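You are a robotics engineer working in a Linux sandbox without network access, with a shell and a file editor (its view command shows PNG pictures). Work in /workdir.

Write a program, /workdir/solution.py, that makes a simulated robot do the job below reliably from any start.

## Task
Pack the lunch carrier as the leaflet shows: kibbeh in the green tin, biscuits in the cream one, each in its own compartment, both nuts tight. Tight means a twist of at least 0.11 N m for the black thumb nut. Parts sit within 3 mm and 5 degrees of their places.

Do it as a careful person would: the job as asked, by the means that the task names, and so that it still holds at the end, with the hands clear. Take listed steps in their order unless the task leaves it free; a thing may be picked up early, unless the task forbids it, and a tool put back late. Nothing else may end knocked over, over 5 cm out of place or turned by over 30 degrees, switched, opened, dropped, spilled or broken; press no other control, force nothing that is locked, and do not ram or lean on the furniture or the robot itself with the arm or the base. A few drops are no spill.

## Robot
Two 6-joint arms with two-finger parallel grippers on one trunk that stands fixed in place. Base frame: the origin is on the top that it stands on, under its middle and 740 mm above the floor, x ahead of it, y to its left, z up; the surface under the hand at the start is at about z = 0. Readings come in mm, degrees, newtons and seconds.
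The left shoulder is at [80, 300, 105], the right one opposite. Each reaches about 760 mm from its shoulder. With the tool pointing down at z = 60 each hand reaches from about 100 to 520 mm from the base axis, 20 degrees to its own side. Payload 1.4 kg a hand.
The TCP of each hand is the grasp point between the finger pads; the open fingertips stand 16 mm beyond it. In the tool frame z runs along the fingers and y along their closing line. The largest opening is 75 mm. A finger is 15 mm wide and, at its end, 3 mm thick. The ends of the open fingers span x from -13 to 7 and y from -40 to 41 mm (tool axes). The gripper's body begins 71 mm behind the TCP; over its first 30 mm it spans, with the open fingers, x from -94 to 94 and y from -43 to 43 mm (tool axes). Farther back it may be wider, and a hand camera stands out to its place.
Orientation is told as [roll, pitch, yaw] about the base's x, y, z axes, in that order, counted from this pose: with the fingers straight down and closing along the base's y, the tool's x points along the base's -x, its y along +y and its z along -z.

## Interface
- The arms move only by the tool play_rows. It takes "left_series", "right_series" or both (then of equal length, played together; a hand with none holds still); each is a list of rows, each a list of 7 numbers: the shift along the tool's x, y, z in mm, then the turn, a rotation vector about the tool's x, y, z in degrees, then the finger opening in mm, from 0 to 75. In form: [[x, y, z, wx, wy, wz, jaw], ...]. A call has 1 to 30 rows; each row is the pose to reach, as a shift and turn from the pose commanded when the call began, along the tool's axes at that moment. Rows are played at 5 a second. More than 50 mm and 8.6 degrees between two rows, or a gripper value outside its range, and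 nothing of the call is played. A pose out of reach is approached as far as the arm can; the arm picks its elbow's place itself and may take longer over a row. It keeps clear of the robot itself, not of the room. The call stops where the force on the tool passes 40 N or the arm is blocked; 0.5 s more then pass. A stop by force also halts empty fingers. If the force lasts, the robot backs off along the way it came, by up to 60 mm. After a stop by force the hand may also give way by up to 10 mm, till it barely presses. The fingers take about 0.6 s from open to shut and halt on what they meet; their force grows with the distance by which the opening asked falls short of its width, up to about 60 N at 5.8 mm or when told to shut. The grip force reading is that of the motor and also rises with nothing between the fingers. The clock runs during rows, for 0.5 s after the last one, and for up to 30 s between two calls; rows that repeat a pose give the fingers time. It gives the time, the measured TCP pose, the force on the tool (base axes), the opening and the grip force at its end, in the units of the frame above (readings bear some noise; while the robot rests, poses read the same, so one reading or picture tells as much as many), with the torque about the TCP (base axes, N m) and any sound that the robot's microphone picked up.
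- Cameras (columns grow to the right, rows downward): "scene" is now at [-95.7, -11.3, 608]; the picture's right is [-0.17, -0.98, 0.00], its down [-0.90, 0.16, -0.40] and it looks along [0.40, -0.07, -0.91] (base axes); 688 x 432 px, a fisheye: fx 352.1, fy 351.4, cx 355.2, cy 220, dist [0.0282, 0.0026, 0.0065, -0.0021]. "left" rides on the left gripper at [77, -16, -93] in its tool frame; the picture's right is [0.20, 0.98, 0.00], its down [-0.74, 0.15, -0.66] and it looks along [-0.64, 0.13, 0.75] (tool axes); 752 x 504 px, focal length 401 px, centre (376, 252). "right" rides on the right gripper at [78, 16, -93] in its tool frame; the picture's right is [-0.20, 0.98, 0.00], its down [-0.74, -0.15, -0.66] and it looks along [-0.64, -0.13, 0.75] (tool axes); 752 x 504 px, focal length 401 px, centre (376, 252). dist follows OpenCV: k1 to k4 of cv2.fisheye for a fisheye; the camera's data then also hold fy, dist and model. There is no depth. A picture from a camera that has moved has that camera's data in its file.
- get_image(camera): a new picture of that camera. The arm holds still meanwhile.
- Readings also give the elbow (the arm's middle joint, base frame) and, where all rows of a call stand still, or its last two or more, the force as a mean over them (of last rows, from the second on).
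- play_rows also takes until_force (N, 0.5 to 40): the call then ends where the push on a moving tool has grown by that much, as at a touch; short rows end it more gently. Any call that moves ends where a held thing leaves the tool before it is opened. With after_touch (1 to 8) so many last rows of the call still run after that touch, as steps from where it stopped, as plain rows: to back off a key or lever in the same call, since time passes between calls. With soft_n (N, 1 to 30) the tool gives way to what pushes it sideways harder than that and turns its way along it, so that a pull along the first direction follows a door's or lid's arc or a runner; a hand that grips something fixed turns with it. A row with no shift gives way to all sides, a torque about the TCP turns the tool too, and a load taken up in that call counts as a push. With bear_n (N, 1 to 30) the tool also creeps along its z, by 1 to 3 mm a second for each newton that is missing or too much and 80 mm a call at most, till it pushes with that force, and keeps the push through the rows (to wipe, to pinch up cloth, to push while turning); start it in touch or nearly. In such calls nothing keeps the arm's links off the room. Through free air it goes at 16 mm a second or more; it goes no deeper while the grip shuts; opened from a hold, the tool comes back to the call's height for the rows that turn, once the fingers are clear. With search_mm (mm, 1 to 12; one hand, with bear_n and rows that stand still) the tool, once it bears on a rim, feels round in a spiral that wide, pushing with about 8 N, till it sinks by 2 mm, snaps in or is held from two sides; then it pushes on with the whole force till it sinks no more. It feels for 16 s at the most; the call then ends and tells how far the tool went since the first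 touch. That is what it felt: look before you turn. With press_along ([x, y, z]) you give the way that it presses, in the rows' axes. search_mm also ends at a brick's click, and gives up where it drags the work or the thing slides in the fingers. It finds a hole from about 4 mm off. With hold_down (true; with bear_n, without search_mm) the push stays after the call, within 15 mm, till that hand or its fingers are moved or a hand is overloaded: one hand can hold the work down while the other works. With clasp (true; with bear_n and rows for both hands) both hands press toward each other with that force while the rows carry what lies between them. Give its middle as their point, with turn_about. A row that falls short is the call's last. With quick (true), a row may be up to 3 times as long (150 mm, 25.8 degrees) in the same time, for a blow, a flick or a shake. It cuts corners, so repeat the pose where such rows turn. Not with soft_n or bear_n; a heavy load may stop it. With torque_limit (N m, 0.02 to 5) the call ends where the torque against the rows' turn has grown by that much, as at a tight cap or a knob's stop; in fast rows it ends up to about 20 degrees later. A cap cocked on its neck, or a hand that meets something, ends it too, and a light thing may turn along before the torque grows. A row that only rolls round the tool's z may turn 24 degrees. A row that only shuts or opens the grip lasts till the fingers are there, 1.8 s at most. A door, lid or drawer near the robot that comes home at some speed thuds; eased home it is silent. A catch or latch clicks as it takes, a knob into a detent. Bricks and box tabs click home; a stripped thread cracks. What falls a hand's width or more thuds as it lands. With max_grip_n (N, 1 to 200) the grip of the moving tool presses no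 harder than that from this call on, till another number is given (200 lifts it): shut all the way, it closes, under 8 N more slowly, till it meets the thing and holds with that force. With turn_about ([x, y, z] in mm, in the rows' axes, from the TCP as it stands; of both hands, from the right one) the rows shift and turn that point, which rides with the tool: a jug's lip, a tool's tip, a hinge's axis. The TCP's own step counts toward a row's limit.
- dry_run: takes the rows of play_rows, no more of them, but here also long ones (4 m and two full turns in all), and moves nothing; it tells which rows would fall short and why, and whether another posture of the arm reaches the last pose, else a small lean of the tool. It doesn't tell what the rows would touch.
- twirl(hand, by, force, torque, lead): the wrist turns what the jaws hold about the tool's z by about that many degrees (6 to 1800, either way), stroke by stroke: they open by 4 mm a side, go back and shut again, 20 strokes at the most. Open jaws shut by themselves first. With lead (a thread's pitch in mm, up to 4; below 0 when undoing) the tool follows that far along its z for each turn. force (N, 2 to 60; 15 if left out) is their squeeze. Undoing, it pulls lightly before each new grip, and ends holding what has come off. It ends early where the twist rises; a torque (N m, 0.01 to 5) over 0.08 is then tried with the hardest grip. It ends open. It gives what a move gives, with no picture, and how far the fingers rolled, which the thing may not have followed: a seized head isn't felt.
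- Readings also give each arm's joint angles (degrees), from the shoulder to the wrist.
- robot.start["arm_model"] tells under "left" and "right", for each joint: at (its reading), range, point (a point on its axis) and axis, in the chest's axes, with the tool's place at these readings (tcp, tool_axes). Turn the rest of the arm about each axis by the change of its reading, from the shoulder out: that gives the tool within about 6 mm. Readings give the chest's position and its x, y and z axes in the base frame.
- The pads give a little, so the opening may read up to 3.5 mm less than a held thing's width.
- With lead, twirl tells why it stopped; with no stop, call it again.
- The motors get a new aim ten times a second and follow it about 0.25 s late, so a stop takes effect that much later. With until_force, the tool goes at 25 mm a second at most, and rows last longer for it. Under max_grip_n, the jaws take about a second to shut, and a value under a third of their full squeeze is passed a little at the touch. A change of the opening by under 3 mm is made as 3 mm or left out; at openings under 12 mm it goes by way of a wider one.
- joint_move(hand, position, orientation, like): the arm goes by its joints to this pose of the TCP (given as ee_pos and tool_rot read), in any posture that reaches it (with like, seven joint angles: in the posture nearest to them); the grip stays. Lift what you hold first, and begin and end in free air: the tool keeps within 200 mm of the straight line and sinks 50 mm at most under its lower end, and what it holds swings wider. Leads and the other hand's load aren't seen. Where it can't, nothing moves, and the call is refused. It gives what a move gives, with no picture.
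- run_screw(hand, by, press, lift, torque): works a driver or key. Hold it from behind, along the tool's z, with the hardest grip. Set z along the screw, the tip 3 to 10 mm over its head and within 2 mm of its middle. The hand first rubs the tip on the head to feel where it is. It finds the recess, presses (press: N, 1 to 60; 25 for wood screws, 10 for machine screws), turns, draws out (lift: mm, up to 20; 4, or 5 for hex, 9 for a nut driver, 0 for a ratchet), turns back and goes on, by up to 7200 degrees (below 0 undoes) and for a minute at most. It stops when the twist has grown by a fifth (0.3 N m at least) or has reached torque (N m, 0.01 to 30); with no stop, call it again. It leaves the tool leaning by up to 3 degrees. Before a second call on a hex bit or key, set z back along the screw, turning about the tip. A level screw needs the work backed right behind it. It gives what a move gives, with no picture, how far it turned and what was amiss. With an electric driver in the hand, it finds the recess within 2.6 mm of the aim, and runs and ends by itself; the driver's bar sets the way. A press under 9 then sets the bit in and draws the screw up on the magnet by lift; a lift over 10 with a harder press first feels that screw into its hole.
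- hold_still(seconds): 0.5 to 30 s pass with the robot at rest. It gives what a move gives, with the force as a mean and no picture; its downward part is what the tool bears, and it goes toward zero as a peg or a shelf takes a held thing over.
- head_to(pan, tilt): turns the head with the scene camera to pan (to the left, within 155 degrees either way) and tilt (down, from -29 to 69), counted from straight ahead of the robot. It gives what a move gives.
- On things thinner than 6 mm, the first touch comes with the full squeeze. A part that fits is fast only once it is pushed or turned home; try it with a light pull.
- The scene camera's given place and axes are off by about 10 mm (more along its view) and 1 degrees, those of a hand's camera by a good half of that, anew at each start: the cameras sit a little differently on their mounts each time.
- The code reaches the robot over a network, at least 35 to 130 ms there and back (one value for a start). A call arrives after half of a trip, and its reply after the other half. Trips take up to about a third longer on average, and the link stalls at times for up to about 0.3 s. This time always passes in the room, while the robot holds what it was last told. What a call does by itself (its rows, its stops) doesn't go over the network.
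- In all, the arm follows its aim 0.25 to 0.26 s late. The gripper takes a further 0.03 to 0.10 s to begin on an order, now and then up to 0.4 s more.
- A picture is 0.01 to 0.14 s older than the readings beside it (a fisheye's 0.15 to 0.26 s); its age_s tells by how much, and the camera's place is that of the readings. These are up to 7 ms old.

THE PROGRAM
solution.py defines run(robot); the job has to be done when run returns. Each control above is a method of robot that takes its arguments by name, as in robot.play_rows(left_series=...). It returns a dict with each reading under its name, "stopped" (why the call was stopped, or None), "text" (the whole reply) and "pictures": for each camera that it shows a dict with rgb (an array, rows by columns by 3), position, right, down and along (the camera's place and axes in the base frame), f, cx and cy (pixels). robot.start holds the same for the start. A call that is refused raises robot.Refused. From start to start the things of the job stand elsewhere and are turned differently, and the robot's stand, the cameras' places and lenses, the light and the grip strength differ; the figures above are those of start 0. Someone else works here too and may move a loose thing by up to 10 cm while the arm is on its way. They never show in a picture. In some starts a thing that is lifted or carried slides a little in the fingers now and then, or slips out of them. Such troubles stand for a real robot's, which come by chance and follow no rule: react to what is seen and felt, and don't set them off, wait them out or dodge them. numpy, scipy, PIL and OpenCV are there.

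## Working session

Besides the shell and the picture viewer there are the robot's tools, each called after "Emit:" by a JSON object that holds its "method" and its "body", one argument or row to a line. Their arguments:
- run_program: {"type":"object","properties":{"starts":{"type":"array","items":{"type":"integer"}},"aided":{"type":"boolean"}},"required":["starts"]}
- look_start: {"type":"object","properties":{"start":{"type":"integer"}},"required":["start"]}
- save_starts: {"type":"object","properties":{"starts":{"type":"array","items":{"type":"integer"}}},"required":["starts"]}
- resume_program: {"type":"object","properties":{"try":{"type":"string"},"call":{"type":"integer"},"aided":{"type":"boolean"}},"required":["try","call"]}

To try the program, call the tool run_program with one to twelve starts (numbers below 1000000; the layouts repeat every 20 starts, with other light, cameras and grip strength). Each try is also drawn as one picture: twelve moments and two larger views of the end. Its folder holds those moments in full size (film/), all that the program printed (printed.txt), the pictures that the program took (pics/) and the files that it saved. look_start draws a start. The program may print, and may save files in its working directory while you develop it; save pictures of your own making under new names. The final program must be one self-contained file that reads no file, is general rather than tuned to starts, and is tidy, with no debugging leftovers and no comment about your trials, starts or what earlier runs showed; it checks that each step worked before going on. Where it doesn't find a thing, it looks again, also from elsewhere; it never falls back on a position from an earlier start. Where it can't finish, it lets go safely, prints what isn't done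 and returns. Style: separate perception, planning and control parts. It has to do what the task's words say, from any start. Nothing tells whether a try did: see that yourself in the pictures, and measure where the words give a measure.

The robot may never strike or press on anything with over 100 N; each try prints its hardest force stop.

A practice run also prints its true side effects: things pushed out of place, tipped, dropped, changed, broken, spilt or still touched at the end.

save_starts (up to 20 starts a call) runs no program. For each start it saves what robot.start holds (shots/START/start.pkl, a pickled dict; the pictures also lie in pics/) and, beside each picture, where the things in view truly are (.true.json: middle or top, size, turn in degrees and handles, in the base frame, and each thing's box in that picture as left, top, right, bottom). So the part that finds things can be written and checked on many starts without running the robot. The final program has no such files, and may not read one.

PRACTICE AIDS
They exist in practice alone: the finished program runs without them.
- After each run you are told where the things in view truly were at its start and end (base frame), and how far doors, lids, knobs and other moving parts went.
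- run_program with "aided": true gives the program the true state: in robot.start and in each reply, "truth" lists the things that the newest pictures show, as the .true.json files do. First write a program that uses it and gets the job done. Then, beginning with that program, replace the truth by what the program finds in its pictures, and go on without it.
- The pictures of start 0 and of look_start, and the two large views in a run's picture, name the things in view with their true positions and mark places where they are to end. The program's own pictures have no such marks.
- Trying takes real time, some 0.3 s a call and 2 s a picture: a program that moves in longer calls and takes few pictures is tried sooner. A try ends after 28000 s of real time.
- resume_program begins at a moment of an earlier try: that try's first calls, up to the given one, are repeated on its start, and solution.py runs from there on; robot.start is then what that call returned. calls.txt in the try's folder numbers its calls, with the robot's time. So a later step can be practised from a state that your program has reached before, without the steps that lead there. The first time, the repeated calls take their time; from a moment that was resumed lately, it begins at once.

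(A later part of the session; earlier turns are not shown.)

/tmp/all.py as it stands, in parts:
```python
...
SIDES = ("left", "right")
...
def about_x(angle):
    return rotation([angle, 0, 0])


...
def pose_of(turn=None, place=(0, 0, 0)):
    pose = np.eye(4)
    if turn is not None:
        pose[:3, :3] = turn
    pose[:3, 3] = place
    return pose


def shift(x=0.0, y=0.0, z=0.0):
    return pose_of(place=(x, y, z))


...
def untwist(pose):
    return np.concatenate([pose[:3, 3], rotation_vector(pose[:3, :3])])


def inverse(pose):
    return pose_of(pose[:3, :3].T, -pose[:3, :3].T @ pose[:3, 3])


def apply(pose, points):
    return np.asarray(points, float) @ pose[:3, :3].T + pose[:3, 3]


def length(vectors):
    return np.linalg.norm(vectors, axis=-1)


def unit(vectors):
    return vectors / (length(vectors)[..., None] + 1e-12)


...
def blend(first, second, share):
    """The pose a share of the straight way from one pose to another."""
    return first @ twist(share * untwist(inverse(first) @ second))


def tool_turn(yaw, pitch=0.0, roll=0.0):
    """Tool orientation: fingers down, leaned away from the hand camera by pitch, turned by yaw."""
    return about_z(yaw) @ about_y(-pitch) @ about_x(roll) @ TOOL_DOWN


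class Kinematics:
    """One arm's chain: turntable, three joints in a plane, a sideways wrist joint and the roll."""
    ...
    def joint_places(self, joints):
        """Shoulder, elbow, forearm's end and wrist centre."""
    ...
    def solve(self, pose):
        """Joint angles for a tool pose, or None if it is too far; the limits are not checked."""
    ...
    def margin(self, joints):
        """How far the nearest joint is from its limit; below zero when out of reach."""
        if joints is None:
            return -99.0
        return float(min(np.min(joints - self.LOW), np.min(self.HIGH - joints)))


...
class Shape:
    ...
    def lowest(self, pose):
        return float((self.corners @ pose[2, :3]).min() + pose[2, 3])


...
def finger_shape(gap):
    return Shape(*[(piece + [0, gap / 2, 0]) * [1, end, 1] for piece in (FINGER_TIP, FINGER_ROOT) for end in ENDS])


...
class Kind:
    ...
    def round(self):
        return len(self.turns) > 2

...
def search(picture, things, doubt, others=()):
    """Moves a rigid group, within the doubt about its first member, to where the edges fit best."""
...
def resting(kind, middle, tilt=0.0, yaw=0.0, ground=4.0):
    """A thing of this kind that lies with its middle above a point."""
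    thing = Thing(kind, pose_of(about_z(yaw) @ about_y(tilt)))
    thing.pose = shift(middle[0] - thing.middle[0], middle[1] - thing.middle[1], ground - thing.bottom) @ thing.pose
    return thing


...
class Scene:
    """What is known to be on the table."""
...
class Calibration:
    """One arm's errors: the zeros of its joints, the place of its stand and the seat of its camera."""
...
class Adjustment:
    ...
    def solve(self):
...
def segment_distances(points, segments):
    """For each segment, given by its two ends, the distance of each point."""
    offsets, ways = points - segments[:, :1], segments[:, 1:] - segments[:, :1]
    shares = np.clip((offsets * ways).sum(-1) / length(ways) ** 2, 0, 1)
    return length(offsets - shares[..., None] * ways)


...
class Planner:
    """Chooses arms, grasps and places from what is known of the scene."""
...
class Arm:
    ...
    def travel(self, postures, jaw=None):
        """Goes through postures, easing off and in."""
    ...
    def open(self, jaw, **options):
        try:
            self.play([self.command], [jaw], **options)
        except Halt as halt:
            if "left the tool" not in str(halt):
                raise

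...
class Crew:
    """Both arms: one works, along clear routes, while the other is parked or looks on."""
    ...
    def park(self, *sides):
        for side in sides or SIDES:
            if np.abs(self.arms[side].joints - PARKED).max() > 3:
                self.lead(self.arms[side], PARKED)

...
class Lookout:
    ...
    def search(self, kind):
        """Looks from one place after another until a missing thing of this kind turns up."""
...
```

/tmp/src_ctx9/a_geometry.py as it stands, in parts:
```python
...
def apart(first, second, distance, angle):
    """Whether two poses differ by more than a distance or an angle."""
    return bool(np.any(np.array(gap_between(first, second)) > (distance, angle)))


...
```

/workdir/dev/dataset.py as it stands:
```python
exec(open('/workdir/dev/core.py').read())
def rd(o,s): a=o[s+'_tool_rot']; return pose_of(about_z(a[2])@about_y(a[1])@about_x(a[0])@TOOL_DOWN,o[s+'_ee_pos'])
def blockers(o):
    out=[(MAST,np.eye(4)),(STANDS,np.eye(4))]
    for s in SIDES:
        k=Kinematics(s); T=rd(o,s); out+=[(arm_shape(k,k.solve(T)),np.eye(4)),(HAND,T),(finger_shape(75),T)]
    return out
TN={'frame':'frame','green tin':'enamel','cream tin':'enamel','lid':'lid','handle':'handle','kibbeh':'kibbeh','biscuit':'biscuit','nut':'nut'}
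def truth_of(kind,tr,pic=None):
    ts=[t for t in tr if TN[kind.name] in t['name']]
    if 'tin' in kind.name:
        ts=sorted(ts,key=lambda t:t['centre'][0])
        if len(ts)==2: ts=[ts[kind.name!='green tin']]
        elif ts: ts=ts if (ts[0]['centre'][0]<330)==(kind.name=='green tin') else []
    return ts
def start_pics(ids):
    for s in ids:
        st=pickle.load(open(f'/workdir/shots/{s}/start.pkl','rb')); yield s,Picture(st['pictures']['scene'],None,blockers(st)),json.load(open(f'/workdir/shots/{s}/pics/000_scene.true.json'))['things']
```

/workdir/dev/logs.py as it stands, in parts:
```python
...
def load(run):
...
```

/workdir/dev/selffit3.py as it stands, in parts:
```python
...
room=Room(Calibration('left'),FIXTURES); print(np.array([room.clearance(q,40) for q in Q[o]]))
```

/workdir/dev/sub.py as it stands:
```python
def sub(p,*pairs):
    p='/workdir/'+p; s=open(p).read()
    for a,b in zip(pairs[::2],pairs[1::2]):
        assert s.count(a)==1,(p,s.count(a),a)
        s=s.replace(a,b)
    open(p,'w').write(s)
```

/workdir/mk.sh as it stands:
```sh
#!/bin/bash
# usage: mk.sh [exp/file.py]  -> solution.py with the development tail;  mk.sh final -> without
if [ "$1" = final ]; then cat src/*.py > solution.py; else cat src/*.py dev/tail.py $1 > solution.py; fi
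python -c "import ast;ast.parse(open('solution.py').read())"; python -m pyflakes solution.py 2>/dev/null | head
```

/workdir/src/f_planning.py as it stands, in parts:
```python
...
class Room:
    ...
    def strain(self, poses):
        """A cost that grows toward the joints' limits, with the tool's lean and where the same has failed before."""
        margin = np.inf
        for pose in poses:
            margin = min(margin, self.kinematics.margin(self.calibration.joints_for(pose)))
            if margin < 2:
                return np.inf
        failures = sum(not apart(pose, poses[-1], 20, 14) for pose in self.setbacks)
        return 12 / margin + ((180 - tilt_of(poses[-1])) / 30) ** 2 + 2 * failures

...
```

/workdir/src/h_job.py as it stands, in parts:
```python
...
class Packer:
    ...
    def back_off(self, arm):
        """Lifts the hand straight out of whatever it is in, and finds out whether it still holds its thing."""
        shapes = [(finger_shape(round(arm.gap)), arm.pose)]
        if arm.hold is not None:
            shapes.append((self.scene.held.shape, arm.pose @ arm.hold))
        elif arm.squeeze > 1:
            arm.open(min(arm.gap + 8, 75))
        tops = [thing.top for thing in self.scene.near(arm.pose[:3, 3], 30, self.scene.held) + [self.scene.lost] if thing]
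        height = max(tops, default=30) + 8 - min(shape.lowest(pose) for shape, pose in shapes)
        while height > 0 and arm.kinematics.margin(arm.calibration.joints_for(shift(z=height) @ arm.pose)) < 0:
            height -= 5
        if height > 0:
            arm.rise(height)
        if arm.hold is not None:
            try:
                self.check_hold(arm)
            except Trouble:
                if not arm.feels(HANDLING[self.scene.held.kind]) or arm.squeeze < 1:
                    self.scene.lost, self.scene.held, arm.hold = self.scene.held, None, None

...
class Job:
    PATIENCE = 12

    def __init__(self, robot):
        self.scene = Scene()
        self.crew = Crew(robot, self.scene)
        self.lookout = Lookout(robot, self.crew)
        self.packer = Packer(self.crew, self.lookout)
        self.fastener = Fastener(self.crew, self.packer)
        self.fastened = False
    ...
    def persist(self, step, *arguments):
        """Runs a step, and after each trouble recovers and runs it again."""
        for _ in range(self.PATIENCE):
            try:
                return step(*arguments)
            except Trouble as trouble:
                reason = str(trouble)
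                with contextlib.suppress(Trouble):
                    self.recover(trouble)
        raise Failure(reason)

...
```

```bash
cd /workdir; cat > /tmp/g2.py <<'E'
exec(open('/workdir/dev/dataset.py').read())
(T,Q,P),(T2,Q2,P2)=pickle.load(open('/workdir/dev/selfcol.pkl','rb'))
Pl=Planner(Scene(),{x:Calibration(x) for x in SIDES}); room=Pl.room('left'); k=room.kinematics
def g(T,q): return (segment_distances(apply(T,room.bulges),np.concatenate([[k.joint_places(q)[:2]],room.links]))-room.radii)[:2]
keep=length(T[:,:2,3])>235; T,Q=T[keep],Q[keep]
d=np.array([g(t,q) for t,q in zip(T,Q)]); m=d.min((1,2)); print(len(m),np.percentile(m,[0,1,5,25,50,75,95,99,100]))
np.set_printoptions(suppress=True,precision=0,linewidth=200)
for i in np.argsort(-m)[:14]: print(T[i][:3,3]-[60,300,0],Q[i],d[i].ravel())
E
python /tmp/g2.py; cat dev/selffit3.py | head -30
```

```text
1022 [-22.23  -8.45  -3.69   0.28   2.21   4.01   6.9    8.91  11.23]
[100. -59.  38.] [ 28. -37. 148.  58.  95.  24.] [20. 17. 63. 49. 79. 11. 48. 51. 53. 45. 45. 44.]
[132.  19.  85.] [-30. -48. 144.  66.  61. -56.] [ 25.  77.  11.  86.  41.  12.  79. 103.  64. 102.  63.  41.]
[ -1. 131. 128.] [-111.  -52.  136.   71.   64.  -42.] [ 49.  81.  41.  79.  48.  11.  77. 102.  82.  70.  49.  87.]
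[129.  32.  41.] [-12. -39. 149.  54.  98.  25.] [ 29.  27.  71.  62.  91.  11.  63.  43. 100.  48.  97.  46.]
[158. -41.  20.] [ 15.  -7. 136.  53.  90.  -2.] [ 88. 100.  97. 114. 112.  10. 106. 122.  95. 114.  92.  72.]
[ 39. 136.  70.] [-89. -45. 145.  61.  66. -50.] [29. 84. 15. 96. 50. 10. 36. 66. 36. 49. 20. 53.]
[103. -98. 133.] [ 25. -51. 135.  67.  65. -37.] [ 58.  89.  52.  89.  60.   9. 100. 139.  90. 114.  67.  85.]
[ 55. 142.  36.] [-69.  -9. 134.  59.  90.  -1.] [80. 90. 88. 97. 96.  9. 51. 55. 74. 34. 53. 74.]
[-22. 144.  70.] [-79.   5. 123.  77. 101. -23.] [ 79. 125.  61. 109.  52.  31.  48. 102.  54.  64.   9. 125.]
[195.  44.  99.] [-12. -39. 140.  46.  91.   1.] [ 91. 103. 105. 125. 127.   9. 137. 129. 149. 138. 155.  74.]
[ 96.  67. 105.] [-47. -37. 133.  85.  97.  98.] [  9.  21. 101.  10.  82. 145.  47.  84. 125.  48.  88. 197.]
[-24. 182.  82.] [-97. -31. 137.  52.  90.  -0.] [ 86.  97.  97. 112. 112.   9.  78.  91.  84.  76.  70.  67.]
[76. 99. 30.] [-48. -32. 148.  57.  83. -42.] [24. 85.  9. 99. 51.  9. 29. 55. 29. 44. 23. 41.]
[138. -68. 106.] [ 21. -40. 135.  63.  78. -28.] [ 64.  97.  56.  98.  66.   9. 104. 145.  89. 126.  73.  91.]
exec(open('/workdir/dev/core.py').read())
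(T,Q,P),(T2,Q2,P2)=pickle.load(open('/workdir/dev/selfcol.pkl','rb'))
B=np.array([60,300,0.])
def seg(p,a,b):
    d=b-a; s=np.clip(((p-a)*d).sum(-1)/(d*d).sum(-1),0,1); return length(p-a-s[...,None]*d)
S=np.array([(-54, 0, -75, 115), (-3, 52, -62, 63), (-3, -52, -62, 63), (2, 40, -5, 57), (2, -40, -5, 57), (81, -20, -128, 66.)])
def cs(T): return np.einsum('nij,kj->nki',T[:,:3,:3],S[:,:3])+T[:,None,:3,3]
def own(T,P): c=cs(T); return (np.minimum(seg(c,P[:,:1],P[:,1:2]),seg(c,B+[0,-69,41],B+[0,69,41])+4)-S[:,3]).min(1)
d=own(T,P); far=length(T[:,:2,3])>235; print(np.percentile(d[far],[0,1,5,25,50,75,95,99,100]),np.percentile(d[~far],[0,5,25,50,75,95,100]))
o=d>12; print(o.sum()); 
for t,q,x in list(zip(T[o],Q[o],d[o]))[:12]: print(t[:3,3],q,x)
room=Room(Calibration('left'),FIXTURES); print(np.array([room.clearance(q,40) for q in Q[o]]))
```

```bash
cd /workdir; cat > exp/d2.py <<'E'
def experiment(R):
    crew = Crew(R, Scene()); crew.park(); data = []; t0 = time.time()
    arm = crew.arms['right']; k = arm.kinematics; room = crew.planner.room('right'); place = (114, -230)
    def grip(lean, roll, yaw):
        T = tool_turn(yaw, lean) @ about_x(roll); g = pose_of(T, np.array([*place, 0]) - 5 * T[:, 2]); return shift(z=6 - finger_shape(0).lowest(g)) @ g
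    def dry(Ts, jaw): return R._r.dry_run(right_series=[[*map(float, untwist(inverse(arm.command) @ T)), jaw] for T in Ts])['text']
    arm.travel([np.array([10, -10, 100, 80, 90, 0.]), k.solve(shift(z=32) @ grip(-30, 0, 12) @ shift(z=-45))], 42)
    for lean, roll, yaw in itertools.product((-45, -38, -30, -15), (0, 12, 22), (-6, 0, 6, 12, 18, 24)):
        g = grip(lean, roll, yaw); hover = shift(z=32) @ g
        Ts = [hover @ shift(z=z) for z in np.arange(-45, 0, 5)] + [shift(z=z) @ g for z in np.arange(32, -1, -4)]
        if min(k.margin(k.solve(T)) for T in Ts) < 0: continue
        c = [np.min(segment_distances(apply(T, room.bulges), np.concatenate([[k.joint_places(k.solve(T))[:2]], room.links])) - room.radii) for T in Ts]
        data.append((lean, roll, yaw, Ts, c, [dry(Ts, jaw) for jaw in (42., 32.)], [dry([T], 42.) for T in Ts[::3]]))
    print(len(data)); pickle.dump(data, open('dry.pkl', 'wb'))
E
./mk.sh exp/d2.py
```

```text
(no output)
```

Emit:
{"method": "run_program", "body": {
  "starts": [56],
  "aided": true
}}

```text
start 56: the program ran to its end; ended at 43 s after 323 calls; force stops 0; side effects: none; picture: runs/041_start56/film.png
truly, at the start (base frame, mm): lunch carrier frame middle [211.0, -46.0, 56.0], turned 101.0 degrees; enamel tin middle [224.0, 200.0, 28.0], turned -90.0 degrees; enamel tin middle [375.0, 184.0, 28.0], turned -95.0 degrees; kibbeh ball middle [187.0, -208.0, 21.0], turned -90.0 degrees; maamoul biscuit middle [187.0, -273.0, 21.0], turned -90.0 degrees; kibbeh ball middle [257.0, -208.0, 21.0], turned -90.0 degrees; maamoul biscuit middle [257.0, -273.0, 21.0], turned -90.0 degrees; kibbeh ball middle [360.0, -216.0, 21.0], turned 58.0 degrees; maamoul biscuit middle [327.0, -273.0, 21.0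], turned -90.0 degrees; kibbeh ball middle [398.0, -68.0, 13.0], turned -86.0 degrees; maamoul biscuit middle [397.0, -273.0, 21.0], turned -90.0 degrees; carrier lid middle [365.0, -425.0, 22.0], turned 6.0 degrees; carrying handle middle [265.0, -383.0, 35.0], turned -90.0 degrees; black thumb nut middle [199.0, -319.0, 18.0], turned -2.0 degrees; black thumb nut middle [114.0, -230.0, 10.0], turned -96.0 degrees; pastry board middle [295.0, -328.0, 4.0], turned -90.0 degrees
truly, at the end (base frame, mm): lunch carrier frame middle [211.0, -46.0, 56.0], turned 101.0 degrees; enamel tin middle [224.0, 200.0, 28.0], turned -90.0 degrees; enamel tin middle [375.0, 184.0, 28.0], turned -95.0 degrees; kibbeh ball middle [187.0, -208.0, 21.0], turned -90.0 degrees; maamoul biscuit middle [187.0, -273.0, 21.0], turned -90.0 degrees; kibbeh ball middle [257.0, -208.0, 21.0], turned -90.0 degrees; kibbeh ball middle [360.0, -216.0, 21.0], turned 58.0 degrees; kibbeh ball middle [398.0, -68.0, 13.0], turned -86.0 degrees; carrier lid middle [365.0, -425.0, 22.0], turned 6.0 degrees; carrying handle middle [265.0, -383.0, 35.0], turned -90.0 degrees; black thumb nut middle [199.0, -319.0, 18.0], turned -2.0 degrees; black thumb nut middle [114.0, -230.0, 10.0], turned -96.0 degrees; pastry board middle [295.0, -328.0, 4.0], turned -90.0 degrees; yellow t-shirt middle [260.0, 467.0, 36.0], its own corners (two of the hem, then the upper outer ends) [[191.0, 473.0, 1.0], [254.0, 462.0, 1.0], [317.0, 406.0, 12.0], [201.0, 523.0, 4.0]], the middle of its top edge [346.0, 464.0, 2.0], 17% lying open; napkin middle [285.0, -588.0, 17.0], its own corners [[278.0, -556.0, 1.0], [365.0, -584.0, 1.0], [290.0, -513.0, 27.0], [166.0, -535.0, 2.0]], 25% lying open; tin board middle [300.0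, 200.0, 4.0], turned -90.0 degrees
40
```

```bash
cd /workdir; python - <<'E'
import pickle,re
D=pickle.load(open('runs/041_start56/dry.pkl','rb'))
def s(t):
    if 'every row' in t: return 'ok'
    m=re.search(r'\(row (\d+): ([^;]*); short by ([\d.]+)',t); return f"r{m[1]}:{m[2][-9:]}:{m[3]}{'X' if 'no clear' in t else ''}"
for lean,roll,yaw,Ts,c,a,b in D: print(lean,roll,yaw,'c',[round(x) for x in c[::3]],*map(s,a),'|',''.join('X' if 'no clear' in t else '.' if 'every' in t else 's' for t in b))
E
```

```text
-45 0 -6 c [19, 12, 9, 4, 2, 2] r11:ot's body:6.0 r11:ot's body:6.0 | ......
-45 0 0 c [24, 17, 13, 8, 6, 6] ok ok | ......
-38 0 -6 c [13, 8, 7, 3, 1, 1] r11:ot's body:5.0 r11:ot's body:5.0 | ......
-38 0 0 c [18, 12, 10, 7, 5, 5] ok ok | ......
-38 0 6 c [23, 17, 14, 11, 9, 9] r11:ot's body:4.0 r11:ot's body:4.0 | ...XX.
-38 0 12 c [28, 21, 18, 13, 11, 11] r10:ot's body:6.0 r10:ot's body:6.0 | ...XX.
-38 0 18 c [32, 26, 22, 10, 8, 8] r9:ot's body:5.0 r9:ot's body:5.0 | ...XXs
-38 0 24 c [32, 27, 19, 6, 4, 4] r8:ot's body:3.0 r8:ot's body:3.0 | ...XXs
-38 12 -6 c [21, 14, 9, 8, 7, 6] ok ok | ......
-38 12 0 c [25, 18, 13, 11, 11, 10] r10:ot's body:3.0 r10:ot's body:3.0 | ...Xs.
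-30 0 -6 c [7, 3, 3, 2, 0, -1] r11:ot's body:4.0 r11:ot's body:4.0 | ......
-30 0 0 c [12, 7, 7, 6, 4, 4] ok ok | ......
-30 0 6 c [16, 12, 10, 10, 8, 8] r12:ot's body:5.0 r12:ot's body:5.0 | ....s.
-30 0 12 c [21, 16, 14, 12, 10, 10] r10:ot's body:6.0 r10:ot's body:6.0 | ...XX.
-30 0 18 c [26, 21, 18, 9, 6, 6] r9:ot's body:6.0 r9:ot's body:6.0 | ...XXs
-30 0 24 c [30, 25, 17, 5, 3, 3] r8:ot's body:5.0 r8:ot's body:5.0 | ...XXs
-30 12 -6 c [15, 9, 5, 6, 5, 3] ok ok | ......
-30 12 0 c [19, 13, 9, 8, 9, 7] r11:ot's body:5.0 r11:ot's body:5.0 | ...X..
-30 12 6 c [23, 17, 13, 11, 10, 11] r10:ot's body:6.0 r10:ot's body:6.0 | ...Xs.
-30 12 12 c [27, 21, 16, 8, 7, 8] r9:ot's body:5.0 r9:ot's body:5.0 | ...XX.
-30 12 18 c [31, 24, 15, 4, 3, 4] r8:ot's body:5.0 r8:ot's body:5.0 | ...XXs
-30 12 24 c [34, 24, 11, 0, -1, 0] r7:ot's body:5.0 r7:ot's body:5.0 | ..XXXs
-15 0 -6 c [-5, -6, -2, -8, -9, -7] r6:ot's body:4.0 r6:ot's body:4.0 | ...XXX
-15 0 0 c [-1, -2, 1, -2, -3, -1] r9:ot's body:5.0 r9:ot's body:5.0 | ......
-15 0 6 c [3, 2, 5, 4, 3, 5] ok ok | ......
-15 0 12 c [8, 6, 8, 9, 8, 8] r11:ot's body:6.0 r11:ot's body:6.0 | ......
-15 0 18 c [12, 10, 12, 7, 4, 4] r9:ot's body:7.0 r9:ot's body:7.0 | ...XX.
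-15 0 24 c [17, 15, 12, 3, 0, 0] r8:ot's body:8.0 r8:ot's body:8.0 | ...XXX
-15 12 -6 c [3, -1, -1, 2, 0, -1] ok ok | ......
-15 12 0 c [7, 2, 2, 5, 4, 3] ok ok | ......
-15 12 6 c [10, 6, 5, 8, 8, 7] ok ok | ......
-15 12 12 c [13, 9, 9, 7, 6, 8] r9:ot's body:3.0 r9:ot's body:3.0 | ...X..
-15 12 18 c [17, 13, 12, 3, 2, 4] r8:ot's body:6.0 r8:ot's body:6.0 | ...XX.
-15 12 24 c [20, 17, 8, -1, -2, 0] r7:ot's body:8.0 r7:ot's body:8.0 | ..XXXX
-15 22 -6 c [12, 5, 1, 2, 5, 2] ok ok | ......
-15 22 0 c [14, 8, 4, 5, 8, 5] ok ok | ......
-15 22 6 c [17, 11, 7, 8, 9, 8] r10:ot's body:5.0 r10:ot's body:5.0 | ...X..
-15 22 12 c [19, 14, 11, 4, 5, 8] r9:ot's body:7.0 r9:ot's body:7.0 | ...X..
-15 22 18 c [22, 17, 9, 1, 1, 4] r7:ot's body:5.0 r7:ot's body:5.0 | ...XX.
-15 22 24 c [24, 15, 5, -3, -3, 0] r6:ot's body:7.0 r6:ot's body:7.0 | ..XXXX
```

```bash
cd /workdir; cat > dev/selffit4.py <<'E'
exec(open('/workdir/dev/core.py').read())
import re
(T,Q,P),(T2,Q2,P2)=pickle.load(open('/workdir/dev/selfcol.pkl','rb'))
keep=length(T[:,:2,3])>235; T,P=T[keep],P[keep]
keep=length(T2[:,:2,3])>235; T2,P2=T2[keep][::4],P2[keep][::4]
M=np.diag([1,-1,1,1.]); k=Kinematics('left'); hit=[];free=[]
for lean,roll,yaw,Ts,c,a,b in pickle.load(open('/workdir/runs/041_start56/dry.pkl','rb')):
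    Ts=[M@t@M for t in Ts]; m=re.search(r'\(row (\d+): ([^;]*); short by ([\d.]+)',a[0])
    if m: n=int(m[1])-1; hit.append(blend(Ts[n],Ts[n-1],min(float(m[3])/4.5,1))); free+=Ts[:n-1]
    else: free+=Ts
pl=lambda X:np.array([k.joint_places(k.solve(t)) for t in X])
N=len(hit); T=np.concatenate([T]+[hit]*3); P=np.concatenate([P]+[pl(hit)]*3); T2=np.concatenate([T2,free]); P2=np.concatenate([P2,pl(free)])
B=np.array([60,300,0.]); rng=np.random.default_rng(1)
def seg(p,a,b):
    d=b-a; s=np.clip(((p-a)*d).sum(-1)/(d*d).sum(-1),0,1); return length(p-a-s[...,None]*d)
def spheres(x): return np.array([[x[0],0,x[1],x[2]],x[3:7],x[3:7]*[1,-1,1,1],x[7:11],x[7:11]*[1,-1,1,1],x[11:15]])
def dist(x,T,P,full=False):
    S=spheres(x); c=np.einsum('nij,kj->nki',T[:,:3,:3],S[:,:3])+T[:,None,:3,3]; y=x[15:]
    az=unit((P[:,0]-B)*[1,1,0])
    d=[seg(c,P[:,0][:,None],P[:,1][:,None]),
       length(c-(B+y[0]*az+[0,0,y[1]])[:,None])-y[2],
       seg(c,B+[0,-y[3],y[4]],B+[0,y[3],y[4]])-y[5]]
    d=np.stack(d,-1)-S[:,3,None]
    return d if full else d.min((1,2))
def res(x): return np.r_[dist(x,T,P),np.minimum(dist(x,T2,P2),0)]
x0=np.array([-54,-75,115,-3,52,-62,63,2,40,-5,57,81,-20,-128,66,10,70,8,69,41,-4.]); best=None
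for it in range(8):
    r=least_squares(res,x0+rng.normal(0,5,len(x0))*(it>0),loss='soft_l1',f_scale=3,max_nfev=50)
    if best is None or r.cost<best.cost: best=r
    print(round(r.cost),end=' ',flush=True)
x=best.x; print(); print(spheres(x)); print(x[15:]); d=dist(x,T,P,True)
print(np.percentile(d.min((1,2)),[0,1,5,25,50,75,95,99,100]),np.percentile(dist(x,T2,P2),[0,1,5]))
print(np.bincount(d.reshape(len(d),-1).argmin(1),minlength=18).reshape(6,3)); print(d.min((1,2))[-N:].round())
E
time python dev/selffit4.py
```

```text
4396 7455 4596 4651 4395 4711 4661 4659 
[[ -53.21    0.    -73.58  113.74]
 [  -3.08   52.07  -60.61   62.77]
 [  -3.08  -52.07  -60.61   62.77]
 [   1.51   37.11    2.47   56.52]
 [   1.51  -37.11    2.47   56.52]
 [  79.65  -19.85 -126.26   66.86]]
[ 75.77  53.61 -46.6   72.03  37.44  -3.22]
[-20.92 -10.47  -6.19  -1.74   0.16   1.93   5.85   8.46   9.51] [-12.17  -2.67   1.31]
[[ 83   9  19]
 [162   0   9]
 [133   0   7]
 [107  42 102]
 [ 67   0 127]
 [237   0   5]]
[-0. -0.  2. -6.  0.  8.  0. -1.  2. -5.  1. 10.  1.  3.  9.  9.  9. -3. -1. -2.  3.  8.  6.  7.  6.  5.  4.  6.  6.]
real	0m24.167s
user	0m42.836s
sys	0m0.048s
```

```bash
cd /workdir; python - <<'E'
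exec(open('dev/sub.py').read())
sub('src/f_planning.py',
'''        """A cost that grows toward the joints' limits, with the tool's lean and where the same has failed before."""
''','''        """A cost that grows toward the joints' limits, with the tool's lean and where the same has failed before."""
        if any(refused and not apart(pose, poses[-1], 6, 4) for pose, refused in self.setbacks):
            return np.inf
''',
'for pose in self.setbacks)','for pose, _ in self.setbacks)')
sub('src/g_control.py',
'''        except Trouble:
            self.planner.setbacks[arm.side].append(arm.pose if pose is None else pose)''',
'''        except Trouble as trouble:
            self.planner.setbacks[arm.side].append((arm.pose if pose is None else pose, "would meet" in str(trouble)))''')
sub('src/h_job.py','PATIENCE = 12','PATIENCE = 20')
E
grep -n "setbacks" src/*.py dev/*.py exp/h3.py; sed -n '/^def apart/,/^$/p' src/a_geometry.py; dev/tq.sh 039_start58 55 92 170 x | head -40
```

```text
src/f_planning.py:104:    def __init__(self, calibration, obstacles, setbacks, daring, beside):
src/f_planning.py:108:        self.setbacks = setbacks
src/f_planning.py:118:        if any(refused and not apart(pose, poses[-1], 6, 4) for pose, refused in self.setbacks):
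src/f_planning.py:125:        failures = sum(not apart(pose, poses[-1], 20, 14) for pose, _ in self.setbacks)
src/f_planning.py:234:        self.setbacks = {side: [] for side in SIDES}
src/f_planning.py:237:        return Room(self.calibrations[side], self.scene.obstacles(without), self.setbacks[side], daring, beside)
src/g_control.py:198:            self.planner.setbacks[arm.side].append((arm.pose if pose is None else pose, "would meet" in str(trouble)))
def apart(first, second, distance, angle):
    """Whether two poses differ by more than a distance or an angle."""
    return bool(np.any(np.array(gap_between(first, second)) > (distance, angle)))

56 take_stock green tin err[-1.9 2. -0.3] y0.3 t0.6/0; cream tin err[-0.9 2.2 1.4] y88.0 t7.2/7; lid err[-0.6 0.1 -5.1] t9.4/9; handle err[-2.3 -1.9 -1.8] y0.6 t0.2/0; ki
56 advance green tin
56 choose left lean1 cost2.2 at[272.1 352. 27.7]
59 fit66 examine m0.81 green tin err[-0.9 0.9 0.1] y0.1 t0.8/0
59 fit67 identify m0.57 cream tin err[61.3 -196. 2.5] y-69.7 t2.7/7
59 choose left lean0 cost1.8 at[273.1 350.9 28.1]
62 fit97 examine m0.11 green tin err[-70.5 -6.7 0. ] y-0.6 t0.5/0
62 TROUBLE advance Trouble('the green tin has moved')
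62 recover Trouble('the green tin has moved')
64 take_stock green tin err[-69.9 -7.1 0.1] y-0.9 t0.0/0; cream tin err[-0.9 2.2 1.4] y88.0 t7.2/7; lid err[-0.6 0.1 -5.1] t9.4/9; handle err[-2.3 -1.9 -1.8] y0.6 t0.2/0;
64 advance green tin
64 choose left lean0 cost4.2 at[273.1 350.9 28.1]
67 fit99 examine m0.15 green tin err[-67.1 -3.5 1.2] y-0.8 t1.5/0
67 fit100 identify m0.86 green tin err[-0.8 0.2 -0.1] y-0.1 t0.8/0
67 fit129 identify m0.53 biscuit err[151.5 518.5 -4.3] t0.2/0
67 fit130 identify m0.53 biscuit err[144.5 474.2 -2.1] t0.2/0
67 TROUBLE advance Trouble('the green tin is not where it was')
67 recover Trouble('the green tin is not where it was')
69 take_stock cream tin err[-0.9 2.2 1.4] y88.0 t7.2/7; lid err[-0.6 0.1 -5.1] t9.4/9; handle err[-2.3 -1.9 -1.8] y0.6 t0.2/0; kibbeh err[0.8 2. -4.2] t0.1/0; kibbeh err[
69 advance green tin
69 choose left lean11 cost2.1 at[342.2 358.2 27.9]
72 fit134 examine m0.81 green tin err[-0.6 0.6 -0. ] y0.0 t0.4/0
72 fit161 identify m0.48 biscuit err[-7.4 671. -2.8] t0.3/0
72 choose left lean12 cost1.8 at[342.4 358.6 28. ]
75 fit164 examine m0.83 green tin err[-0.3 0.4 -0. ] y0.0 t0.4/0
90 descend left 0.3 err[-0.1 -0.2 0.3 -0.2 0. 0.2]
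91 grip jaw0 gap2.0 f51.3
```

```bash
cd /workdir
./mk.sh; python dev/names.py; python dev/plantest.py 16
```

```text
undefined self in top
unused restore
16 34s gre:L0(3.0) kib:R12(3.0) kib:R12(3.7) kib:R12(3.9) kib:L24(4.4) cre:L12(2.9) bis:R12(3.2) bis:R0(4.4) bis:R0(4.5) bis:R->(311,30,t0) bis:L12(4.4) lid:R12(1.8) han:R12(3.2) nut:R15(3.1) nut:R30(6.1) thr:L15x16(3.4) thr:R15x16(3.3)
```

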